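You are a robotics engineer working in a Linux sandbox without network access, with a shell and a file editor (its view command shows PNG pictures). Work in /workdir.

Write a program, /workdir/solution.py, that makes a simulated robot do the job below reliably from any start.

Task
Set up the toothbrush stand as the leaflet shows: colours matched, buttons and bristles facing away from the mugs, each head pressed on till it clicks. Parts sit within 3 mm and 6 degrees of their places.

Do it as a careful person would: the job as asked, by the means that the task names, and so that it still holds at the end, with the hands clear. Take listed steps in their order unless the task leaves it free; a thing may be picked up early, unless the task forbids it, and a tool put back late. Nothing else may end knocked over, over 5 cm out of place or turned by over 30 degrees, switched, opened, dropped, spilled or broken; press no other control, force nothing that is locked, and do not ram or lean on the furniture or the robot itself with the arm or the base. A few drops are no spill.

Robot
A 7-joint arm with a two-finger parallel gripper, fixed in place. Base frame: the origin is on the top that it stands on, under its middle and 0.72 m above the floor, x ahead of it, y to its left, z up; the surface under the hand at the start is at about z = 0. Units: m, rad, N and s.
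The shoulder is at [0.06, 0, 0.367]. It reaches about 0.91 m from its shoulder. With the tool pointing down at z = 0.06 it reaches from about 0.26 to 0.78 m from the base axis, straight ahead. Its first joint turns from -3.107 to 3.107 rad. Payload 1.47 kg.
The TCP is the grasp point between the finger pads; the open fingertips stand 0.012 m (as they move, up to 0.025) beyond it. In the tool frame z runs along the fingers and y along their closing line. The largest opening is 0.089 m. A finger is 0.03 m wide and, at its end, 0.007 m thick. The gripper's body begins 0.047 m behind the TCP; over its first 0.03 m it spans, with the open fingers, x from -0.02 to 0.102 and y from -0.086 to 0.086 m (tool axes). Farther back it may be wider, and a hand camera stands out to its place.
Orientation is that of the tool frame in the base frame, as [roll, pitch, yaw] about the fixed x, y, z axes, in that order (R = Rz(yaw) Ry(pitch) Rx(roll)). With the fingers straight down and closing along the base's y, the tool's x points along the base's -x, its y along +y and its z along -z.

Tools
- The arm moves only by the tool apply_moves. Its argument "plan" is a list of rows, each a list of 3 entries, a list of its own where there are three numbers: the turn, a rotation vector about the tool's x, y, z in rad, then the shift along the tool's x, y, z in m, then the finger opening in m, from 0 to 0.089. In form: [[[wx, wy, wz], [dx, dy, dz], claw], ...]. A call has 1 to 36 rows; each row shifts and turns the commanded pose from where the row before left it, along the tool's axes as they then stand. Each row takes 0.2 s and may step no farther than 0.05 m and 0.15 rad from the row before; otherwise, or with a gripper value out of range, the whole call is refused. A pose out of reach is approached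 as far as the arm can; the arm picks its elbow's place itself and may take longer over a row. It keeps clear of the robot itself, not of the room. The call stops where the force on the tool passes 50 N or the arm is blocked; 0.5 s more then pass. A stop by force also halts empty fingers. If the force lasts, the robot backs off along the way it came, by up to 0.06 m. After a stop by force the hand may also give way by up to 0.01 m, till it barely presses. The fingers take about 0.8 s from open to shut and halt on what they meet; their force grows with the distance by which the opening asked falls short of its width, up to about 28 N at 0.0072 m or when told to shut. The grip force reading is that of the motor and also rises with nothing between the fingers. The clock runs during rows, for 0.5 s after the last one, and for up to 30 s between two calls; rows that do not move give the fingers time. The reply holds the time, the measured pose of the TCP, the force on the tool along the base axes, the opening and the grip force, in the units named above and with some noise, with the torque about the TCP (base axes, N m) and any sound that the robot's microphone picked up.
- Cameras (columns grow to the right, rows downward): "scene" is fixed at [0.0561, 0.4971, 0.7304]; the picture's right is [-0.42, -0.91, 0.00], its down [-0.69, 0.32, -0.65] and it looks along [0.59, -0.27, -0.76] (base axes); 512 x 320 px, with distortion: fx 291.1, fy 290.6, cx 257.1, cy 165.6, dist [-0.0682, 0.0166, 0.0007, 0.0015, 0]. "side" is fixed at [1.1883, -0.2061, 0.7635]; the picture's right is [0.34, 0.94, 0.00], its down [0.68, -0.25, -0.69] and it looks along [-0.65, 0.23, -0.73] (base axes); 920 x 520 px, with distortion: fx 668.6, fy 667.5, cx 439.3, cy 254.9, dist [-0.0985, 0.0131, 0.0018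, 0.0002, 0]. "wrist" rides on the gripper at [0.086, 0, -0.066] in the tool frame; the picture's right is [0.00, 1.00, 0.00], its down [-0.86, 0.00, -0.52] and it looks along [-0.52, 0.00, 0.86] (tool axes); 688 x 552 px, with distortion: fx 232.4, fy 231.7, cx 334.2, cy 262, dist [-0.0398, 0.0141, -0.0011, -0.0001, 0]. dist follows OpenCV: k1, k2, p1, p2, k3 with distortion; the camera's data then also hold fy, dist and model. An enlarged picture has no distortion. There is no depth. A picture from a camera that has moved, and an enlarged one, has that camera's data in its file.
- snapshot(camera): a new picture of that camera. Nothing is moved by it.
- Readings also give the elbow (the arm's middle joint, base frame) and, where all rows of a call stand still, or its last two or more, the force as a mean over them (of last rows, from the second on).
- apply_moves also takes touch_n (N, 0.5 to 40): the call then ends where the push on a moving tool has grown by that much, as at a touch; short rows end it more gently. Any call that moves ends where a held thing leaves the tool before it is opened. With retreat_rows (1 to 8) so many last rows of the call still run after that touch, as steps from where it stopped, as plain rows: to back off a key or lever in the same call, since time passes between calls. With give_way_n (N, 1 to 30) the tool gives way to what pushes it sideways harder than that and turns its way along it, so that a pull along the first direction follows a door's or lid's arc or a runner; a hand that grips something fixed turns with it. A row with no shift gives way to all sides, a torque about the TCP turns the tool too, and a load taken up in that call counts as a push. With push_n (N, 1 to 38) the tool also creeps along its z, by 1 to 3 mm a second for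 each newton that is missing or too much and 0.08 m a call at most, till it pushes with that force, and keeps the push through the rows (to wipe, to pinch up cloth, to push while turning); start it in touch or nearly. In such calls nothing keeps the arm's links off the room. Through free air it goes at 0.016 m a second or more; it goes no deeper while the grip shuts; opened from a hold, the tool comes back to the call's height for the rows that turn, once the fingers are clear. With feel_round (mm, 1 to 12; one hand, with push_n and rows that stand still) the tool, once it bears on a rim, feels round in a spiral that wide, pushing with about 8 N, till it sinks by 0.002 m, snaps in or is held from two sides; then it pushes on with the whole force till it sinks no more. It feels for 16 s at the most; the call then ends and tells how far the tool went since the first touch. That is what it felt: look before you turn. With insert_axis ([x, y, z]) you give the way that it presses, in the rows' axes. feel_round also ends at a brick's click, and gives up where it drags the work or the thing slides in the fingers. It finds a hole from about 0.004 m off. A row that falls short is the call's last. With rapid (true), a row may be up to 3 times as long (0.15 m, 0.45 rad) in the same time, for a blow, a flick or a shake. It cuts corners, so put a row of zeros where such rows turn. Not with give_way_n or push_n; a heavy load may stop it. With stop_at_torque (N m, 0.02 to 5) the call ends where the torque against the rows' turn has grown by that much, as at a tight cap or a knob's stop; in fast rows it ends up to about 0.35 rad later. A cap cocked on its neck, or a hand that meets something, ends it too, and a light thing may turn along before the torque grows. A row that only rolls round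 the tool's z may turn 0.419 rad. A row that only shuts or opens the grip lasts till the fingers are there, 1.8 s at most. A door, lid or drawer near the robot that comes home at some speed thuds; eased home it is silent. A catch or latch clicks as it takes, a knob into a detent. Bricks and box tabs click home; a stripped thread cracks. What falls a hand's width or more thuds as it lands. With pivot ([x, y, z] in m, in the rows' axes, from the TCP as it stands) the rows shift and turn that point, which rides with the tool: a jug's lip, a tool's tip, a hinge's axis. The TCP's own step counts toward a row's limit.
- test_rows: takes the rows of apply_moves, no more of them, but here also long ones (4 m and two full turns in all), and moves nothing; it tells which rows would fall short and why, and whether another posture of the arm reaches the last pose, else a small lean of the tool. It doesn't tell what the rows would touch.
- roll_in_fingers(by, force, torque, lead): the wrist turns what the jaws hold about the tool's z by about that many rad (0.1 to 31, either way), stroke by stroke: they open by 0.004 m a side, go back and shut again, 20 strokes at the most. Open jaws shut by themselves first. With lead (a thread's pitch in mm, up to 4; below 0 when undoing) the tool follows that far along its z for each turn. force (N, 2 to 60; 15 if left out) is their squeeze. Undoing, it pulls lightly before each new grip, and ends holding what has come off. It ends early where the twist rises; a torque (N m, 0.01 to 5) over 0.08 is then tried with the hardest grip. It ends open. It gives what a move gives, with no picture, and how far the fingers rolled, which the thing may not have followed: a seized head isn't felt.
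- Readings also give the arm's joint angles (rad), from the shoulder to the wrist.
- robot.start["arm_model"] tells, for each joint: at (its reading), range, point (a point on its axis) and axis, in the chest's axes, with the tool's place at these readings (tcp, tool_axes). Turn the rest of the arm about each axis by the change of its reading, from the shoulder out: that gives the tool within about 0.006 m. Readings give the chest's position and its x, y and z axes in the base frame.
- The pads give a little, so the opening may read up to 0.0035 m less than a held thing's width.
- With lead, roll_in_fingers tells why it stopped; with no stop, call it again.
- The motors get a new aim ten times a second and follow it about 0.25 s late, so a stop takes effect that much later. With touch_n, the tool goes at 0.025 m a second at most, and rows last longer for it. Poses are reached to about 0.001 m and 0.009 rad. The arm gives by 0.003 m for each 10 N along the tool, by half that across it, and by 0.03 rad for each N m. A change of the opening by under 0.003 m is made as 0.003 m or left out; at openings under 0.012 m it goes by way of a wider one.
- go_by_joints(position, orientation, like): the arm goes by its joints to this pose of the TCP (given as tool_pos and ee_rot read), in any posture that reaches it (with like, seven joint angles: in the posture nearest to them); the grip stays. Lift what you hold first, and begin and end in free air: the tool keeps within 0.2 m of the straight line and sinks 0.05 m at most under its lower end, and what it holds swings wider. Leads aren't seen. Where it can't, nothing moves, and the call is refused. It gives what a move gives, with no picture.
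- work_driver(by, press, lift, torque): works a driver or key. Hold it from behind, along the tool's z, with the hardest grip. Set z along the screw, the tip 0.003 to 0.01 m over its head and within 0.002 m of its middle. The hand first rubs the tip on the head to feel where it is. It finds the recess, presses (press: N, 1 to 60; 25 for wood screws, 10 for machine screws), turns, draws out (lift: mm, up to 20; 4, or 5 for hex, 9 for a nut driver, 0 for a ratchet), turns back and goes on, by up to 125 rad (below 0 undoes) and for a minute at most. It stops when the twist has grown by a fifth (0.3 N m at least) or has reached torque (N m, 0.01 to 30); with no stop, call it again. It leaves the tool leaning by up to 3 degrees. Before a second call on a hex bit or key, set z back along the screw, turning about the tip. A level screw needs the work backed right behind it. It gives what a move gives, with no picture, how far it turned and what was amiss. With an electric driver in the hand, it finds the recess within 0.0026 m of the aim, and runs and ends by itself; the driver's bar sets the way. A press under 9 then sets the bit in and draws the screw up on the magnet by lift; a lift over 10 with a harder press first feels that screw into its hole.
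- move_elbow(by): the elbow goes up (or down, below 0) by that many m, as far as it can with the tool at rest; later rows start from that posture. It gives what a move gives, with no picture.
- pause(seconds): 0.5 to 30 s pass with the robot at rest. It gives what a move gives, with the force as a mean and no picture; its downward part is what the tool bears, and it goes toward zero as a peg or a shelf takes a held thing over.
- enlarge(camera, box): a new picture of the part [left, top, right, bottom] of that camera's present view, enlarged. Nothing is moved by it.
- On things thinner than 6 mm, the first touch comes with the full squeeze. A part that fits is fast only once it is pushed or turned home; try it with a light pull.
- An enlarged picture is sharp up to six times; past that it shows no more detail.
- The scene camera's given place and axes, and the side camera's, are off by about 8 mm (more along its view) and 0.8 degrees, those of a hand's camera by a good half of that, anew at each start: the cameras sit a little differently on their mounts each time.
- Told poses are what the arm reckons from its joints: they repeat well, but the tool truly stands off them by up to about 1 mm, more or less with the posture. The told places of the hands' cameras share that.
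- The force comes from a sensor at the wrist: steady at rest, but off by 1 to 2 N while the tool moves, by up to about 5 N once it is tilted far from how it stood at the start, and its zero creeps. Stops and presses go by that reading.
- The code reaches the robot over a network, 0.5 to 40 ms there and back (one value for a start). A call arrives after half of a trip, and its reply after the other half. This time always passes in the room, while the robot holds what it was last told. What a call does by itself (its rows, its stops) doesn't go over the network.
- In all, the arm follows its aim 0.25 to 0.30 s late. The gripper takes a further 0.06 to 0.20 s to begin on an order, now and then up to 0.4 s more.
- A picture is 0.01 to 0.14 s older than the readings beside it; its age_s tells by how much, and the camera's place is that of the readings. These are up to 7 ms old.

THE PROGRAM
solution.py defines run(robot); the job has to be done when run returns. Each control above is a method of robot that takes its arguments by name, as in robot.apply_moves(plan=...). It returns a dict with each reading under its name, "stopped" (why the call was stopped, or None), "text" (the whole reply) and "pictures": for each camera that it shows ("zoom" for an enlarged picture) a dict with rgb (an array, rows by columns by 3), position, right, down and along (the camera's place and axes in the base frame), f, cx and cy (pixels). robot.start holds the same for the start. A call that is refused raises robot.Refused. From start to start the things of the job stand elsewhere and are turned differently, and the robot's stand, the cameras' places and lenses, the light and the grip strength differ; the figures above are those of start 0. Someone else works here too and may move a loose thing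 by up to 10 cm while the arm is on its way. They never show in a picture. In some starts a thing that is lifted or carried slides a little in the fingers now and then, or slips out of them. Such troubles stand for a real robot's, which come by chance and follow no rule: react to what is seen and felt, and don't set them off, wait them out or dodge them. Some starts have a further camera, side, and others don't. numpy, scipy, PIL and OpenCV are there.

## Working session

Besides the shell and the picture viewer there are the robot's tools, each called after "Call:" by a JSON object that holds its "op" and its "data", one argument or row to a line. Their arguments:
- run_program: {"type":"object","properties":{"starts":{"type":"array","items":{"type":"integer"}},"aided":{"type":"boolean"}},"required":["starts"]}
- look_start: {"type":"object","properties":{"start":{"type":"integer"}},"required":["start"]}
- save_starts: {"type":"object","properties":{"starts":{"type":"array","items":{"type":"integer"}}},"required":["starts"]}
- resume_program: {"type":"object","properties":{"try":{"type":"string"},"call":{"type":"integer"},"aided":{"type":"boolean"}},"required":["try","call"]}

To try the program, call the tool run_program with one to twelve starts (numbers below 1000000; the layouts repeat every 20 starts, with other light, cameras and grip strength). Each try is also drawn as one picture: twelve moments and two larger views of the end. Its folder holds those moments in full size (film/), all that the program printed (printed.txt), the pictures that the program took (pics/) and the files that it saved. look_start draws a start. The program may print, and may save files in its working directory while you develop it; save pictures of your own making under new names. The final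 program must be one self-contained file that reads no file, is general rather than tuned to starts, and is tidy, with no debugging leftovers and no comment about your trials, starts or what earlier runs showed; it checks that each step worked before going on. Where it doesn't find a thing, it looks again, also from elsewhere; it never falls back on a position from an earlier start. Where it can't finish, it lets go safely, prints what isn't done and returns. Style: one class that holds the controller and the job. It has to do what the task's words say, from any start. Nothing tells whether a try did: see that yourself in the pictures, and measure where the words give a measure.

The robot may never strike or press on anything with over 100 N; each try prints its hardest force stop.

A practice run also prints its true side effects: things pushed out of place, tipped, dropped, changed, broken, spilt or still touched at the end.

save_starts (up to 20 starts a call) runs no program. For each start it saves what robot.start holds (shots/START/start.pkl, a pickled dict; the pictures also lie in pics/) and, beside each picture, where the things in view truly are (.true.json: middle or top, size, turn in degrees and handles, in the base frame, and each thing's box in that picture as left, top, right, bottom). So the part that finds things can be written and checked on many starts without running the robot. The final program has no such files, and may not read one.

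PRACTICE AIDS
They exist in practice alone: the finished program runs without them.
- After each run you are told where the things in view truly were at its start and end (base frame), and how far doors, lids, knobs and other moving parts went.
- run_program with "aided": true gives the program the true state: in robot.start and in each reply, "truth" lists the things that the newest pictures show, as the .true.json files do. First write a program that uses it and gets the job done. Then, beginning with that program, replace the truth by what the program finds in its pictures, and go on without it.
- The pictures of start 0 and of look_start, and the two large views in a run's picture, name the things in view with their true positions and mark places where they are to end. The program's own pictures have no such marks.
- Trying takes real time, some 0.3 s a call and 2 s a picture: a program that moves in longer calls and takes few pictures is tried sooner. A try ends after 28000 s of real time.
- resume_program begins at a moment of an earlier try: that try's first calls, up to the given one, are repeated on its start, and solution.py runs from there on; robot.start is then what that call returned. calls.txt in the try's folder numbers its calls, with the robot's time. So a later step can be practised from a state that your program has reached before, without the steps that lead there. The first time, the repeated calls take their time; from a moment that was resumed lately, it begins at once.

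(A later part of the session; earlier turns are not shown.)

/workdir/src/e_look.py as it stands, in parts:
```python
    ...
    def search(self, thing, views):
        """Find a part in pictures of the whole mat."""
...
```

Call:
{"op": "run_program", "data": {
  "starts": [300,302,305,307,311,313,314,315,317,319],
  "aided": true
}}

```text
start 300: the program ran to its end; ended at 579 s after 342 calls; force stops 2, the hardest at 50 N; side effects: none; picture: runs/015_start300/film.png
truly, at the start (base frame, m): blue tooth mug middle [0.651, -0.332, 0.044], turned 136.0 degrees; blue toothbrush handle middle [0.279, 0.039, 0.084], turned 140.0 degrees; blue marker ring middle [0.605, -0.025, 0.013], turned 52.0 degrees; pink tooth mug middle [0.587, -0.268, 0.044], turned 136.0 degrees; pink toothbrush handle middle [0.223, 0.096, 0.084], turned 152.0 degrees; pink marker ring middle [0.751, -0.205, 0.013], turned 86.0 degrees; green tooth mug middle [0.718, -0.283, 0.044], turned 10.0 degrees; green toothbrush handle middle [0.339, 0.099, 0.084], turned 149.0 degrees; green marker ring middle [0.57, 0.013, 0.013], turned -138.0 degrees; yellow tooth mug middle [0.654, -0.201, 0.044], turned 133.0 degrees; yellow toothbrush handle middle [0.283, 0.156, 0.084], turned 118.0 degrees; yellow marker ring middle [0.595, 0.113, 0.013], turned -14.0 degrees; stand-up toothpaste middle [0.563, 0.171, 0.068], turned -18.0 degrees; brush head middle [0.8, -0.175, 0.046], turned 156.0 degrees; brush head middle [0.758, -0.133, 0.046], turned 121.0 degrees; brush head middle [0.715, -0.09, 0.046], turned 149.0 degrees
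truly, at the end (base frame, m): blue tooth mug middle [0.47, -0.101, 0.062], turned -119.0 degrees; blue toothbrush handle middle [0.668, -0.244, 0.022], turned 120.0 degrees; blue marker ring middle [0.605, -0.025, 0.013], turned 52.0 degrees; pink tooth mug middle [0.403, -0.082, 0.062], turned -180.0 degrees; pink toothbrush handle middle [0.42, -0.02, 0.101], turned 165.0 degrees; pink marker ring middle [0.751, -0.205, 0.013], turned 86.0 degrees; green tooth mug middle [0.335, -0.065, 0.062], turned 129.0 degrees; green toothbrush handle middle [0.351, -0.002, 0.101], turned 165.0 degrees; green marker ring middle [0.57, 0.013, 0.013], turned -138.0 degrees; yellow tooth mug middle [0.267, -0.045, 0.062], turned 176.0 degrees; yellow toothbrush handle middle [0.284, 0.017, 0.101], turned 165.0 degrees; yellow marker ring middle [0.595, 0.113, 0.013], turned -14.0 degrees; stand-up toothpaste middle [0.213, -0.024, 0.086], turned 164.0 degrees; brush head middle [0.8, -0.175, 0.046], turned 156.0 degrees; brush head middle [0.758, -0.133, 0.046], turned 121.0 degrees; brush head middle [0.715, -0.09, 0.046], turned 149.0 degrees
the yellow mug slipped out of the fingers
the move was stopped: stopped in row 5: the force on the tool passed its limit at 50 N (the readings are from after the stop); the commanded pose is now the measured one
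the move was stopped: stopped in row 8: the force on the tool passed its limit at 50 N (the readings are from after the stop); the commanded pose is now the measured one
the stand is not where it was
the blue handle slipped out of the fingers
Stopping: the pictures of the stand don't agree
Not done: blue handle, blue ring, pink ring, green ring, yellow ring, head, head, head, head

start 302: the program ran to its end; ended at 4346 s after 2159 calls; force stops 2, the hardest at 51 N; side effects: none; picture: runs/015_start302/film.png
truly, at the start (base frame, m): blue tooth mug middle [0.237, -0.618, 0.044], turned 34.0 degrees; blue toothbrush handle middle [0.225, -0.07, 0.084], turned 95.0 degrees; blue marker ring middle [0.469, -0.2, 0.013], turned 63.0 degrees; pink tooth mug middle [0.456, -0.351, 0.044], turned -106.0 degrees; pink toothbrush handle middle [0.225, 0.01, 0.084], turned 107.0 degrees; pink marker ring middle [0.402, -0.452, 0.013], turned -168.0 degrees; green tooth mug middle [0.352, -0.601, 0.044], turned -24.0 degrees; green toothbrush handle middle [0.31, -0.07, 0.084], turned 104.0 degrees; green marker ring middle [0.481, -0.143, 0.013], turned -148.0 degrees; yellow tooth mug middle [0.32, -0.505, 0.044], turned 88.0 degrees; yellow toothbrush handle middle [0.31, 0.01, 0.084], turned 73.0 degrees; yellow marker ring middle [0.493, -0.284, 0.013], turned -104.0 degrees; stand-up toothpaste middle [0.382, -0.067, 0.068], turned -84.0 degrees; brush head middle [0.442, -0.589, 0.046], turned 111.0 degrees; brush head middle [0.442, -0.531, 0.046], turned 76.0 degrees; brush head middle [0.442, -0.47, 0.046], turned 104.0 degrees
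truly, at the end (base frame, m): blue tooth mug middle [0.264, -0.416, 0.062], turned 48.0 degrees; blue toothbrush handle middle [0.356, -0.297, 0.039], turned 116.0 degrees; blue marker ring middle [0.492, -0.194, 0.013], turned 71.0 degrees; pink tooth mug middle [0.146, -0.271, 0.03], turned 136.0 degrees; pink toothbrush handle middle [0.411, -0.102, 0.084], turned 90.0 degrees; pink marker ring middle [0.26, -0.595, 0.013], turned 178.0 degrees; green tooth mug middle [0.263, -0.276, 0.062], turned 164.0 degrees; green toothbrush handle middle [0.411, -0.222, 0.084], turned 90.0 degrees; green marker ring middle [0.245, -0.521, 0.013], turned 170.0 degrees; yellow tooth mug middle [0.207, -0.269, 0.043], turned 20.0 degrees; yellow toothbrush handle middle [0.471, -0.356, 0.084], turned 90.0 degrees; yellow marker ring middle [0.306, -0.521, 0.013], turned -108.0 degrees; stand-up toothpaste middle [0.462, -0.231, 0.02], turned -176.0 degrees; brush head middle [0.411, -0.326, 0.046], turned 88.0 degrees; brush head middle [0.382, -0.581, 0.046], turned 90.0 degrees; brush head middle [0.308, -0.566, 0.046], turned 89.0 degrees
the green mug is not where it was
the pink mug slipped out of the fingers
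the move was stopped: stopped in row 3: the force on the tool passed its limit at 50 N (the readings are from after the stop); the commanded pose is now the measured one
the blue handle is not where it was
the pink mug is not where it was
the pink mug is not where it was
the pink mug is not where it was
the pink mug is not where it was
the pink mug is not where it was
the hand met something on its way down to the yellow mug
the hand met something on its way down to the yellow mug
the hand met something on its way down to the yellow mug
the hand met something on its way down to the yellow mug
the tube slipped out of the fingers
the yellow ring slipped out of the fingers
the move was stopped: stopped in row 6: the force on the tool passed its limit at 51 N (the readings are from after the stop); the commanded pose is now the measured one
the pink ring slipped out of the fingers
Not done: pink mug, yellow mug, blue handle, pink handle, green handle, yellow handle, blue ring, pink ring, green ring, yellow ring, tube, head, head, head, head

start 305: the program ran to its end; ended at 1954 s after 1167 calls; force stops 0; side effects: none; picture: runs/015_start305/film.png
truly, at the start (base frame, m): blue tooth mug middle [0.615, -0.226, 0.044], turned 136.0 degrees; blue toothbrush handle middle [0.244, 0.145, 0.084], turned 140.0 degrees; blue marker ring middle [0.505, 0.236, 0.013], turned 73.0 degrees; pink tooth mug middle [0.552, -0.162, 0.044], turned 136.0 degrees; pink toothbrush handle middle [0.187, 0.202, 0.084], turned 152.0 degrees; pink marker ring middle [0.58, 0.03, 0.013], turned -159.0 degrees; green tooth mug middle [0.682, -0.159, 0.044], turned 129.0 degrees; green toothbrush handle middle [0.304, 0.205, 0.084], turned 149.0 degrees;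 green marker ring middle [0.464, 0.16, 0.013], turned -106.0 degrees; yellow tooth mug middle [0.617, -0.111, 0.044], turned 151.0 degrees; yellow toothbrush handle middle [0.247, 0.262, 0.084], turned 118.0 degrees; yellow marker ring middle [0.677, 0.072, 0.013], turned -17.0 degrees; stand-up toothpaste middle [0.355, 0.407, 0.068], turned -111.0 degrees; brush head middle [0.764, -0.069, 0.046], turned 156.0 degrees; brush head middle [0.723, -0.027, 0.046], turned 121.0 degrees; brush head middle [0.68, 0.016, 0.046], turned 149.0 degrees
truly, at the end (base frame, m): blue tooth mug middle [0.515, -0.071, 0.062], turned 151.0 degrees; blue toothbrush handle middle [0.561, -0.026, 0.102], turned 135.0 degrees; blue marker ring middle [0.562, -0.026, 0.153], turned 136.0 degrees; pink tooth mug middle [0.466, -0.023, 0.062], turned 148.0 degrees; pink toothbrush handle middle [0.511, 0.023, 0.102], turned 135.0 degrees; pink marker ring middle [0.511, 0.023, 0.153], turned -160.0 degrees; green tooth mug middle [0.415, 0.027, 0.062], turned 130.0 degrees; green toothbrush handle middle [0.462, 0.074, 0.102], turned 135.0 degrees; green marker ring middle [0.457, 0.108, 0.031], turned -83.0 degrees; yellow tooth mug middle [0.367, 0.077, 0.062], turned -179.0 degrees; yellow toothbrush handle middle [0.412, 0.123, 0.102], turned 134.0 degrees; yellow marker ring middle [0.412, 0.122, 0.153], turned -20.0 degrees; stand-up toothpaste middle [0.33, 0.122, 0.086], turned -44.0 degrees; brush head middle [0.637, -0.115, 0.046], turned 135.0 degrees; brush head middle [0.667, -0.04, 0.046], turned 135.0 degrees; brush head middle [0.622, -0.205, 0.046], turned 135.0 degrees
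the pink mug slipped out of the fingers
the blue handle slipped out of the fingers
the green ring slipped out of the fingers
the head slipped out of the fingers
Not done: green ring, head, head, head, head

start 307: the program ran to its end; ended at 1499 s after 850 calls; force stops 1, the hardest at 50 N; side effects: none; picture: runs/015_start307/film.png
truly, at the start (base frame, m): blue tooth mug middle [0.623, -0.346, 0.044], turned -34.0 degrees; blue toothbrush handle middle [0.279, 0.039, 0.084], turned 140.0 degrees; blue marker ring middle [0.669, 0.027, 0.013], turned -14.0 degrees; pink tooth mug middle [0.587, -0.268, 0.044], turned 136.0 degrees; pink toothbrush handle middle [0.223, 0.096, 0.084], turned 152.0 degrees; pink marker ring middle [0.548, 0.135, 0.013], turned -160.0 degrees; green tooth mug middle [0.754, -0.24, 0.044], turned -94.0 degrees; green toothbrush handle middle [0.339, 0.099, 0.084], turned 149.0 degrees; green marker ring middle [0.506, 0.033, 0.013], turned 107.0 degrees; yellow tooth mug middle [0.654, -0.201, 0.044], turned 133.0 degrees; yellow toothbrush handle middle [0.283, 0.156, 0.084], turned 118.0 degrees; yellow marker ring middle [0.493, 0.147, 0.013], turned -29.0 degrees; stand-up toothpaste middle [0.358, 0.183, 0.068], turned 132.0 degrees; brush head middle [0.8, -0.175, 0.046], turned 156.0 degrees; brush head middle [0.758, -0.133, 0.046], turned 121.0 degrees; brush head middle [0.715, -0.09, 0.046], turned 149.0 degrees
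truly, at the end (base frame, m): blue tooth mug middle [0.551, -0.178, 0.062], turned -19.0 degrees; blue toothbrush handle middle [0.596, -0.133, 0.102], turned 135.0 degrees; blue marker ring middle [0.596, -0.133, 0.153], turned -75.0 degrees; pink tooth mug middle [0.5, -0.127, 0.062], turned 165.0 degrees; pink toothbrush handle middle [0.547, -0.082, 0.102], turned 135.0 degrees; pink marker ring middle [0.547, -0.083, 0.153], turned 136.0 degrees; green tooth mug middle [0.451, -0.078, 0.062], turned -92.0 degrees; green toothbrush handle middle [0.497, -0.033, 0.102], turned 135.0 degrees; green marker ring middle [0.497, -0.033, 0.153], turned 112.0 degrees; yellow tooth mug middle [0.402, -0.029, 0.062], turned 133.0 degrees; yellow toothbrush handle middle [0.447, 0.016, 0.102], turned 134.0 degrees; yellow marker ring middle [0.447, 0.016, 0.153], turned -85.0 degrees; stand-up toothpaste middle [0.738, -0.347, 0.014], turned -93.0 degrees; brush head middle [0.597, -0.131, 0.196], turned 135.0 degrees; brush head middle [0.448, 0.018, 0.196], turned 134.0 degrees; brush head middle [0.498, -0.031, 0.196], turned 138.0 degrees
the green mug slipped out of the fingers
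the tube does not go in
the tube is not where it was
the tube is not where it was
the blue handle slipped out of the fingers
the yellow ring slipped out of the fingers
the head slipped out of the fingers
Not done: tube

start 311: the program ran to its end; ended at 1311 s after 757 calls; force stops 3, the hardest at 50 N; side effects: none; picture: runs/015_start311/film.png
truly, at the start (base frame, m): blue tooth mug middle [0.615, -0.226, 0.044], turned 136.0 degrees; blue toothbrush handle middle [0.244, 0.145, 0.084], turned 140.0 degrees; blue marker ring middle [0.421, 0.214, 0.013], turned -66.0 degrees; pink tooth mug middle [0.552, -0.162, 0.044], turned 136.0 degrees; pink toothbrush handle middle [0.187, 0.202, 0.084], turned 152.0 degrees; pink marker ring middle [0.553, 0.085, 0.013], turned 129.0 degrees; green tooth mug middle [0.677, -0.184, 0.044], turned -44.0 degrees; green toothbrush handle middle [0.304, 0.205, 0.084], turned 149.0 degrees; green marker ring middle [0.607, 0.144, 0.013], turned 158.0 degrees; yellow tooth mug middle [0.619, -0.095, 0.044], turned 133.0 degrees; yellow toothbrush handle middle [0.247, 0.262, 0.084], turned 118.0 degrees; yellow marker ring middle [0.467, 0.143, 0.013], turned 64.0 degrees; stand-up toothpaste middle [0.298, 0.032, 0.068], turned 143.0 degrees; brush head middle [0.764, -0.069, 0.046], turned 156.0 degrees; brush head middle [0.723, -0.027, 0.046], turned 121.0 degrees; brush head middle [0.68, 0.016, 0.046], turned 149.0 degrees
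truly, at the end (base frame, m): blue tooth mug middle [0.515, -0.072, 0.062], turned 150.0 degrees; blue toothbrush handle middle [0.561, -0.026, 0.101], turned 135.0 degrees; blue marker ring middle [0.562, -0.026, 0.153], turned -67.0 degrees; pink tooth mug middle [0.466, -0.023, 0.062], turned 164.0 degrees; pink toothbrush handle middle [0.511, 0.023, 0.101], turned 134.0 degrees; pink marker ring middle [0.511, 0.024, 0.153], turned 116.0 degrees; green tooth mug middle [0.417, 0.027, 0.062], turned -41.0 degrees; green toothbrush handle middle [0.463, 0.073, 0.101], turned 134.0 degrees; green marker ring middle [0.463, 0.074, 0.153], turned 102.0 degrees; yellow tooth mug middle [0.367, 0.078, 0.062], turned 133.0 degrees; yellow toothbrush handle middle [0.412, 0.123, 0.101], turned 134.0 degrees; yellow marker ring middle [0.412, 0.123, 0.153], turned 62.0 degrees; stand-up toothpaste middle [0.33, 0.123, 0.086], turned -45.0 degrees; brush head middle [0.563, -0.025, 0.196], turned 136.0 degrees; brush head middle [0.413, 0.124, 0.196], turned 134.0 degrees; brush head middle [0.464, 0.075, 0.196], turned 135.0 degrees
the green handle does not go in
the green handle is not where it was
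the green handle slipped out of the fingers
the green ring slipped out of the fingers
the head slipped out of the fingers
The stand is set up.

start 313: the program ran to its end; ended at 1603 s after 923 calls; force stops 1, the hardest at 50 N; side effects: none; picture: runs/015_start313/film.png
truly, at the start (base frame, m): blue tooth mug middle [0.595, -0.408, 0.044], turned -10.0 degrees; blue toothbrush handle middle [0.244, 0.004, 0.084], turned 140.0 degrees; blue marker ring middle [0.689, -0.084, 0.013], turned 143.0 degrees; pink tooth mug middle [0.552, -0.304, 0.044], turned 136.0 degrees; pink toothbrush handle middle [0.187, 0.06, 0.084], turned 152.0 degrees; pink marker ring middle [0.617, -0.037, 0.013], turned 176.0 degrees; green tooth mug middle [0.71, -0.284, 0.044], turned 28.0 degrees; green toothbrush handle middle [0.304, 0.064, 0.084], turned 149.0 degrees; green marker ring middle [0.515, -0.029, 0.013], turned -79.0 degrees; yellow tooth mug middle [0.632, -0.229, 0.044], turned -112.0 degrees; yellow toothbrush handle middle [0.247, 0.12, 0.084], turned 118.0 degrees; yellow marker ring middle [0.648, -0.015, 0.013], turned -129.0 degrees; stand-up toothpaste middle [0.335, -0.139, 0.068], turned 51.0 degrees; brush head middle [0.765, -0.21, 0.046], turned 156.0 degrees; brush head middle [0.723, -0.168, 0.046], turned 121.0 degrees; brush head middle [0.68, -0.125, 0.046], turned 149.0 degrees
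truly, at the end (base frame, m): blue tooth mug middle [0.515, -0.213, 0.062], turned 5.0 degrees; blue toothbrush handle middle [0.561, -0.167, 0.102], turned 133.0 degrees; blue marker ring middle [0.562, -0.166, 0.153], turned 141.0 degrees; pink tooth mug middle [0.465, -0.163, 0.062], turned 165.0 degrees; pink toothbrush handle middle [0.511, -0.119, 0.102], turned 135.0 degrees; pink marker ring middle [0.511, -0.119, 0.153], turned 158.0 degrees; green tooth mug middle [0.416, -0.114, 0.062], turned -46.0 degrees; green toothbrush handle middle [0.462, -0.069, 0.102], turned 136.0 degrees; green marker ring middle [0.462, -0.069, 0.153], turned -109.0 degrees; yellow tooth mug middle [0.366, -0.065, 0.062], turned 133.0 degrees; yellow toothbrush handle middle [0.412, -0.019, 0.102], turned 135.0 degrees; yellow marker ring middle [0.413, -0.019, 0.153], turned -115.0 degrees; stand-up toothpaste middle [0.331, -0.019, 0.086], turned 135.0 degrees; brush head middle [0.414, -0.017, 0.196], turned 133.0 degrees; brush head middle [0.563, -0.165, 0.196], turned 134.0 degrees; brush head middle [0.463, -0.068, 0.196], turned 134.0 degrees
the yellow mug slipped out of the fingers
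the pink handle does not go in
the pink handle is not where it was
the pink handle slipped out of the fingers
the pink ring slipped out of the fingers
the head slipped out of the fingers
The stand is set up.

start 314: the program ran to its end; ended at 1461 s after 848 calls; force stops 1, the hardest at 50 N; side effects: none; picture: runs/015_start314/film.png
truly, at the start (base frame, m): blue tooth mug middle [0.655, -0.283, 0.044], turned 166.0 degrees; blue toothbrush handle middle [0.244, 0.074, 0.084], turned 140.0 degrees; blue marker ring middle [0.584, 0.023, 0.013], turned 129.0 degrees; pink tooth mug middle [0.552, -0.233, 0.044], turned 136.0 degrees; pink toothbrush handle middle [0.187, 0.131, 0.084], turned 152.0 degrees; pink marker ring middle [0.483, 0.21, 0.013], turned 11.0 degrees; green tooth mug middle [0.715, -0.213, 0.044], turned -99.0 degrees; green toothbrush handle middle [0.304, 0.134, 0.084], turned 149.0 degrees; green marker ring middle [0.584, 0.084, 0.013], turned 29.0 degrees; yellow tooth mug middle [0.619, -0.166, 0.044], turned 133.0 degrees; yellow toothbrush handle middle [0.247, 0.191, 0.084], turned 118.0 degrees; yellow marker ring middle [0.424, 0.132, 0.013], turned -52.0 degrees; stand-up toothpaste middle [0.445, 0.268, 0.068], turned -42.0 degrees; brush head middle [0.765, -0.139, 0.046], turned 156.0 degrees; brush head middle [0.723, -0.098, 0.046], turned 121.0 degrees; brush head middle [0.68, -0.055, 0.046], turned 149.0 degrees
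truly, at the end (base frame, m): blue tooth mug middle [0.498, -0.126, 0.062], turned -178.0 degrees; blue toothbrush handle middle [0.544, -0.079, 0.101], turned 137.0 degrees; blue marker ring middle [0.544, -0.08, 0.153], turned 70.0 degrees; pink tooth mug middle [0.447, -0.078, 0.062], turned 167.0 degrees; pink toothbrush handle middle [0.492, -0.032, 0.101], turned 137.0 degrees; pink marker ring middle [0.492, -0.032, 0.153], turned 137.0 degrees; green tooth mug middle [0.396, -0.03, 0.062], turned -72.0 degrees; green toothbrush handle middle [0.44, 0.017, 0.101], turned 137.0 degrees; green marker ring middle [0.44, 0.017, 0.153], turned -13.0 degrees; yellow tooth mug middle [0.345, 0.017, 0.062], turned 151.0 degrees; yellow toothbrush handle middle [0.389, 0.064, 0.101], turned 136.0 degrees; yellow marker ring middle [0.389, 0.065, 0.153], turned -51.0 degrees; stand-up toothpaste middle [0.487, 0.14, 0.017], turned -173.0 degrees; brush head middle [0.545, -0.078, 0.196], turned 135.0 degrees; brush head middle [0.39, 0.066, 0.196], turned 135.0 degrees; brush head middle [0.441, 0.019, 0.196], turned 140.0 degrees
the green mug slipped out of the fingers
the move was stopped: stopped in row 9: the force on the tool passed its limit at 50 N (the readings are from after the stop); the commanded pose is now the measured one
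the tube is not where it was
the tube is not where it was
the tube is not where it was
the blue handle slipped out of the fingers
the pink ring slipped out of the fingers
the pink handle is not where it was
Stopping: the pictures of the stand don't agree
Not done: tube, head

start 315: the program ran to its end; ended at 1274 s after 754 calls; force stops 1, the hardest at 51 N; side effects: none; picture: runs/015_start315/film.png
truly, at the start (base frame, m): blue tooth mug middle [0.649, -0.43, 0.044], turned 174.0 degrees; blue toothbrush handle middle [0.279, -0.032, 0.084], turned 140.0 degrees; blue marker ring middle [0.525, -0.044, 0.013], turned 55.0 degrees; pink tooth mug middle [0.587, -0.339, 0.044], turned 136.0 degrees; pink toothbrush handle middle [0.223, 0.025, 0.084], turned 152.0 degrees; pink marker ring middle [0.638, -0.104, 0.013], turned -104.0 degrees; green tooth mug middle [0.748, -0.096, 0.044], turned 129.0 degrees; green toothbrush handle middle [0.339, 0.028, 0.084], turned 149.0 degrees; green marker ring middle [0.654, -0.056, 0.013], turned 84.0 degrees; yellow tooth mug middle [0.654, -0.272, 0.044], turned 133.0 degrees; yellow toothbrush handle middle [0.283, 0.085, 0.084], turned 118.0 degrees; yellow marker ring middle [0.619, 0.006, 0.013], turned -138.0 degrees; stand-up toothpaste middle [0.574, 0.089, 0.068], turned 115.0 degrees; brush head middle [0.8, -0.245, 0.046], turned 156.0 degrees; brush head middle [0.758, -0.204, 0.046], turned 121.0 degrees; brush head middle [0.715, -0.161, 0.046], turned 149.0 degrees
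truly, at the end (base frame, m): blue tooth mug middle [0.55, -0.249, 0.062], turned 113.0 degrees; blue toothbrush handle middle [0.595, -0.203, 0.101], turned 135.0 degrees; blue marker ring middle [0.595, -0.203, 0.153], turned 48.0 degrees; pink tooth mug middle [0.501, -0.199, 0.062], turned 150.0 degrees; pink toothbrush handle middle [0.546, -0.153, 0.101], turned 136.0 degrees; pink marker ring middle [0.546, -0.153, 0.153], turned -62.0 degrees; green tooth mug middle [0.451, -0.15, 0.062], turned -171.0 degrees; green toothbrush handle middle [0.497, -0.105, 0.101], turned 135.0 degrees; green marker ring middle [0.497, -0.105, 0.153], turned 38.0 degrees; yellow tooth mug middle [0.4, -0.101, 0.062], turned 133.0 degrees; yellow toothbrush handle middle [0.446, -0.055, 0.101], turned 135.0 degrees; yellow marker ring middle [0.446, -0.054, 0.153], turned 168.0 degrees; stand-up toothpaste middle [0.775, -0.39, 0.014], turned 50.0 degrees; brush head middle [0.597, -0.202, 0.196], turned 136.0 degrees; brush head middle [0.447, -0.054, 0.196], turned 133.0 degrees; brush head middle [0.498, -0.103, 0.196], turned 136.0 degrees
the blue mug slipped out of the fingers
the move was stopped: stopped in row 7: the force on the tool passed its limit at 51 N (the readings are from after the stop); the commanded pose is now the measured one
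the tube is not where it was
the tube is not where it was
the tube is not where it was
the blue ring slipped out of the fingers
Not done: tube

start 317: the program ran to its end; ended at 3722 s after 2035 calls; force stops 3, the hardest at 52 N; side effects: none; picture: runs/015_start317/film.png
truly, at the start (base frame, m): blue tooth mug middle [0.686, -0.297, 0.044], turned 136.0 degrees; blue toothbrush handle middle [0.315, 0.074, 0.084], turned 140.0 degrees; blue marker ring middle [0.515, 0.11, 0.013], turned -18.0 degrees; pink tooth mug middle [0.711, -0.144, 0.044], turned -43.0 degrees; pink toothbrush handle middle [0.258, 0.131, 0.084], turned 152.0 degrees; pink marker ring middle [0.596, 0.176, 0.013], turned -21.0 degrees; green tooth mug middle [0.809, -0.193, 0.044], turned 134.0 degrees; green toothbrush handle middle [0.375, 0.135, 0.084], turned 149.0 degrees; green marker ring middle [0.664, -0.05, 0.013], turned 32.0 degrees; yellow tooth mug middle [0.67, 0.077, 0.044], turned 49.0 degrees; yellow toothbrush handle middle [0.318, 0.191, 0.084], turned 118.0 degrees; yellow marker ring middle [0.545, 0.077, 0.013], turned -92.0 degrees; stand-up toothpaste middle [0.443, 0.271, 0.068], turned 49.0 degrees; brush head middle [0.835, -0.139, 0.046], turned 156.0 degrees; brush head middle [0.794, -0.098, 0.046], turned 121.0 degrees; brush head middle [0.751, -0.055, 0.046], turned 149.0 degrees
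truly, at the end (base frame, m): blue tooth mug middle [0.586, -0.143, 0.062], turned 150.0 degrees; blue toothbrush handle middle [0.409, 0.2, 0.084], turned 135.0 degrees; blue marker ring middle [0.695, -0.159, 0.013], turned -41.0 degrees; pink tooth mug middle [0.536, -0.094, 0.062], turned -44.0 degrees; pink toothbrush handle middle [0.56, 0.186, 0.084], turned 135.0 degrees; pink marker ring middle [0.588, 0.146, 0.013], turned -21.0 degrees; green tooth mug middle [0.487, -0.043, 0.062], turned 44.0 degrees; green toothbrush handle middle [0.5, 0.17, 0.084], turned 136.0 degrees; green marker ring middle [0.696, -0.055, 0.013], turned 30.0 degrees; yellow tooth mug middle [0.436, 0.005, 0.062], turned 49.0 degrees; yellow toothbrush handle middle [0.47, 0.245, 0.084], turned 135.0 degrees; yellow marker ring middle [0.557, 0.048, 0.013], turned -124.0 degrees; stand-up toothpaste middle [0.564, 0.076, 0.017], turned 83.0 degrees; brush head middle [0.778, -0.211, 0.016], turned 120.0 degrees; brush head middle [0.652, -0.232, 0.046], turned 136.0 degrees; brush head middle [0.651, -0.008, 0.046], turned 134.0 degrees
the blue mug slipped out of the fingers
the move was stopped: stopped in row 6: the force on the tool passed its limit at 50 N (the readings are from after the stop); the commanded pose is now the measured one
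the tube slipped out of the fingers
the pink ring slipped out of the fingers
the move was stopped: stopped in row 10: the force on the tool passed its limit at 52 N (the readings are from after the stop); the commanded pose is now the measured one
the move was stopped: stopped in row 11: the force on the tool passed its limit at 51 N (the readings are from after the stop); the commanded pose is now the measured one
the head slipped out of the fingers
the head is not where it was
Not done: blue handle, pink handle, green handle, yellow handle, blue ring, pink ring, green ring, yellow ring, tube, head, head, head, head

start 319: the program ran to its end; ended at 933 s after 538 calls; force stops 3, the hardest at 79 N; side effects: none; picture: runs/015_start319/film.png
truly, at the start (base frame, m): blue tooth mug middle [0.626, -0.28, 0.044], turned -39.0 degrees; blue toothbrush handle middle [0.244, 0.074, 0.084], turned 140.0 degrees; blue marker ring middle [0.492, 0.091, 0.013], turned 101.0 degrees; pink tooth mug middle [0.552, -0.233, 0.044], turned 136.0 degrees; pink toothbrush handle middle [0.187, 0.131, 0.084], turned 152.0 degrees; pink marker ring middle [0.67, 0.03, 0.013], turned -97.0 degrees; green tooth mug middle [0.682, -0.23, 0.044], turned 129.0 degrees; green toothbrush handle middle [0.304, 0.134, 0.084], turned 149.0 degrees; green marker ring middle [0.59, 0.12, 0.013], turned -116.0 degrees; yellow tooth mug middle [0.619, -0.166, 0.044], turned 133.0 degrees; yellow toothbrush handle middle [0.247, 0.191, 0.084], turned 118.0 degrees; yellow marker ring middle [0.594, -0.039, 0.013], turned -67.0 degrees; stand-up toothpaste middle [0.499, 0.232, 0.068], turned -116.0 degrees; brush head middle [0.765, -0.139, 0.046], turned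 156.0 degrees; brush head middle [0.723, -0.098, 0.046], turned 121.0 degrees; brush head middle [0.68, -0.055, 0.046], turned 149.0 degrees
truly, at the end (base frame, m): blue tooth mug middle [0.342, -0.038, 0.061], turned -21.0 degrees; blue toothbrush handle middle [0.606, -0.026, 0.022], turned -31.0 degrees; blue marker ring middle [0.626, -0.044, 0.013], turned -158.0 degrees; pink tooth mug middle [0.29, 0.009, 0.061], turned 168.0 degrees; pink toothbrush handle middle [0.333, 0.057, 0.101], turned 139.0 degrees; pink marker ring middle [0.67, 0.03, 0.012], turned -97.0 degrees; green tooth mug middle [0.238, 0.056, 0.061], turned 147.0 degrees; green toothbrush handle middle [0.282, 0.104, 0.101], turned 138.0 degrees; green marker ring middle [0.59, 0.12, 0.012], turned -116.0 degrees; yellow tooth mug middle [0.186, 0.103, 0.061], turned -133.0 degrees; yellow toothbrush handle middle [0.23, 0.151, 0.101], turned 138.0 degrees; yellow marker ring middle [0.63, -0.068, 0.013], turned -30.0 degrees; stand-up toothpaste middle [0.38, 0.171, 0.017], turned 96.0 degrees; brush head middle [0.764, -0.139, 0.045], turned 156.0 degrees; brush head middle [0.723, -0.098, 0.045], turned 121.0 degrees; brush head middle [0.68, -0.055, 0.045], turned 149.0 degrees
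the yellow mug slipped out of the fingers
the tube slipped out of the fingers
the fingers did not close on the tube as they should
the fingers did not close on the tube as they should
the tube is not where it was
the move was stopped: stopped in row 9: the force on the tool passed its limit at 56 N (the readings are from after the stop); the commanded pose is now the measured one
the blue handle is not where it was
the move was stopped: stopped in row 3: the force on the tool passed its limit at 79 N (the readings are from after the stop); the commanded pose is now the measured one
the move was stopped: stopped in row 15: the arm was blocked (forearm on something outside); the commanded pose is now the measured one
the move was stopped: stopped in row 15: the arm was blocked; the commanded pose is now the measured one
the move was stopped: stopped in row 15: the arm was blocked (forearm on something outside); the commanded pose is now the measured one
the move was stopped: stopped in row 15: the arm was blocked (forearm on something outside); the commanded pose is now the measured one
Stopping: too many setbacks in a row
Not done: blue handle, blue ring, pink ring, green ring, yellow ring, tube, head, head, head, head
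```

```bash
cd /workdir; cat > ev.py <<'E'
import sys,re
for run in sys.argv[2:]:
    print('==',run)
    for l in open(f'runs/{sys.argv[1]}_start{run}/log.txt'):
        if re.search(r'\] (DROP|SETBACK|study|truth|detour|elbow)',l) or (re.search(r'\] search',l) and int(re.search(r'c(\d+)',l)[1])>25) or re.search(r'PLAN .* None ',l):
            print(re.sub(r'\[\d+\|','[',l.rstrip()).replace('the move was stopped: stopped in','').replace('the force on the tool passed its limit','force').replace(' (the readings are from after the stop); the commanded pose is now the measured one','')[:150])
E
python3 ev.py 015 300 314 319
```

```text
== 300
[c94] DROP yellow mug (653.1,-187.5,46.0) yaw 1.0 tilt 0.1
[c95] SETBACK the yellow mug slipped out of the fingers
[c113] search yellow mug None 1.92 (656.8,-202.5,8.0) yaw -0.0 tilt 0.0
[c144] DROP tube (496.1,153.2,29.8) yaw -160.2 tilt 0.5
[c151] SETBACK  row 5: force at 50 N
[c157] SETBACK  row 8: force at 50 N
[c177] search tube None 1.8 (466.5,139.3,8.0) yaw 150.2 tilt 0.0
[c275] DROP blue handle (594.0,11.6,50.8) yaw 136.2 tilt 0.1
[c280] SETBACK the stand is not where it was
[c286] SETBACK the blue handle slipped out of the fingers
[c289] elbow 0.07475857498866623
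== 314
[c73] DROP green mug (673.0,-181.2,99.8) yaw 11.0 tilt 0.2
[c74] SETBACK the green mug slipped out of the fingers
[c92] search green mug None 1.82 (674.2,-178.0,8.0) yaw 0.0 tilt 0.0
[c144] DROP tube (416.6,173.1,38.1) yaw 136.8 tilt 0.9
[c148] SETBACK  row 9: force at 50 N
[c162] SETBACK the tube is not where it was
[c180] search tube None 1.75 (440.3,193.2,29.2) yaw 47.5 tilt 100.1
[c188] study tube 1.58 (440.2,192.8,29.1) yaw 46.4 tilt 100.0 lowest 0.0059839042096917275
[c188] truth stand-up toothpaste [0.484, 0.154, 0.019] -132.0 100
[c188] PLAN tube None 3.5 lean -1.0 heading 92 (515.0,125.0,8.0) yaw 1.4 tilt 0.0
[c198] elbow 0.1278223255970039
[c210] SETBACK the tube is not where it was
[c227] search green ring None 1.69 (583.2,76.2,8.0) yaw 0.0 tilt 0.0
[c227] search tube None 1.65 (534.2,106.3,28.9) yaw 86.5 tilt 100.1
[c235] study tube 1.5 (534.2,106.0,28.9) yaw 86.9 tilt 100.0 lowest 0.0057738436564567265
[c235] truth stand-up toothpaste [0.593, 0.104, 0.019] -92.0 100
[c235] PLAN tube None 0.9 lean -1.0 heading 91 (297.8,187.4,31.1) yaw 116.9 tilt 100.0
[c255] PLAN tube None 1.4 lean -1.1 heading 93 (515.0,155.0,8.0) yaw -5.9 tilt 0.0
[c267] elbow 0.09608500235210615
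[c279] SETBACK the tube is not where it was
[c296] search tube None 1.68 (481.8,160.9,23.8) yaw 121.0 tilt 92.9
[c304] study tube 1.54 (481.5,160.4,23.7) yaw 120.7 tilt 93.2 lowest 0.00675727190075345
[c304] truth stand-up toothpaste [0.422, 0.155, 0.021] -85.0 93
[c304] PLAN tube None 2.1 lean 1.4 heading 65 (521.2,65.4,25.0) yaw 30.7 tilt 93.2
[c399] DROP blue handle (541.8,21.6,58.1) yaw 135.9 tilt 0.6
[c400] SETBACK the blue handle slipped out of the fingers
[c418] search blue handle None 1.6 (529.0,36.0,30.7) yaw 96.9 tilt 90.1
[c426] study blue handle 1.7 (528.8,35.6,30.9) yaw 75.7 tilt 90.1 lowest 0.016407502520261064
[c426] search blue ring None 1.04 (341.1,-238.2,64.3) yaw 3.2 tilt 94.5
[c434] study blue ring 0.48 (337.6,-240.5,62.2) yaw -15.4 tilt 91.5 lowest 0.05218677532494442
[c434] truth blue toothbrush handle [0.604, 0.025, 0.031] 81.0 90
[c434] truth stand-up toothpaste [0.511, 0.124, 0.017] -175.0 98
[c434] PLAN blue handle None 1.0 lean -1.0 heading 96 (665.0,-205.0,8.0) yaw 150.7 tilt 0.0
[c470] search blue ring None 2.01 (584.1,22.7,8.0) yaw -0.0 tilt 0.0
[c470] truth stand-up toothpaste [0.511, 0.124, 0.017] -175.0 98
[c552] DROP pink ring (515.6,-4.7,194.2) yaw -37.5 tilt 0.1
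[c553] SETBACK the pink ring slipped out of the fingers
[c571] search pink ring None 1.58 (528.7,2.8,8.0) yaw -0.0 tilt 0.0
[c571] truth stand-up toothpaste [0.511, 0.124, 0.017] -175.0 98
[c778] DROP head (627.8,-9.5,43.3) yaw 103.4 tilt 2.2
[c783] SETBACK the pink handle is not where it was
== 319
[c94] DROP yellow mug (605.7,-115.7,67.6) yaw 8.9 tilt 0.3
[c95] SETBACK the yellow mug slipped out of the fingers
[c113] search yellow mug None 1.44 (626.6,-158.7,35.3) yaw -11.3 tilt 92.8
[c121] study yellow mug 1.43 (627.8,-158.1,36.5) yaw -11.2 tilt 93.6 lowest 0.007722116897428095
[c121] truth yellow tooth mug [0.648, -0.188, 0.035] -127.0 93
[c121] PLAN yellow mug None 0.9 lean -1.3 heading 137 (577.5,-201.3,36.8) yaw -26.2 tilt 93.6
[c141] PLAN yellow mug None 1.1 lean -1.1 heading 137 (665.0,-160.0,8.0) yaw 108.5 tilt 0.0
[c152] elbow 0.0702542778832499
[c193] DROP tube (471.8,182.5,29.9) yaw 78.0 tilt 1.1
[c194] SETBACK the tube slipped out of the fingers
[c212] search blue ring None 1.92 (501.5,87.8,8.0) yaw 0.0 tilt 0.0
[c212] search tube None 1.66 (506.2,182.2,28.6) yaw 155.0 tilt 99.7
[c220] study tube 1.42 (505.2,181.4,28.2) yaw 157.2 tilt 99.7 lowest 0.005471766941527612
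[c220] truth stand-up toothpaste [0.483, 0.126, 0.019] 159.0 100
[c220] PLAN tube None 1.5 lean -1.3 heading 271 (476.6,239.3,30.8) yaw -157.8 tilt 99.7
[c229] SETBACK the fingers did not close on the tube as they should
[c230] PLAN tube None 1.6 lean 1.3 heading 91 (476.5,239.3,30.3) yaw -157.7 tilt 99.3
[c239] SETBACK the fingers did not close on the tube as they should
[c240] PLAN tube None 2.1 lean 1.2 heading 92 (477.5,239.7,30.4) yaw -159.4 tilt 99.4
[c261] PLAN tube None 1.5 lean -1.1 heading 271 (530.0,155.0,8.0) yaw 171.5 tilt 0.0
[c273] elbow 0.06676865975919483
[c284] SETBACK the tube is not where it was
[c301] search tube None 1.61 (488.5,162.9,25.1) yaw 90.9 tilt 97.4
[c309] study tube 1.36 (486.7,161.7,24.6) yaw 92.5 tilt 97.8 lowest 0.003950283308396033
[c309] truth stand-up toothpaste [0.428, 0.159, 0.017] -87.0 98
[c309] PLAN tube None 1.7 lean 1.3 heading 90 (547.5,113.2,28.6) yaw 17.5 tilt 97.8
[c329] PLAN tube None 1.3 lean -1.1 heading 270 (530.0,170.0,8.0) yaw 46.9 tilt 0.0
[c351] elbow 0.0546686144727323
[c424] DROP blue handle (561.8,-97.4,69.7) yaw 135.0 tilt 0.1
[c426] SETBACK  row 9: force at 56 N
[c440] SETBACK the blue handle is not where it was
[c478] SETBACK  row 3: force at 79 N
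[c502] SETBACK  row 15: the arm was blocked (forearm on something outside); the commanded pose is now the measured one
[c507] SETBACK  row 15: the arm was blocked; the commanded pose is now the measured one
[c512] SETBACK  row 15: the arm was blocked (forearm on something outside); the commanded pose is now the measured one
[c517] SETBACK  row 15: the arm was blocked (forearm on something outside); the commanded pose is now the measured one
```

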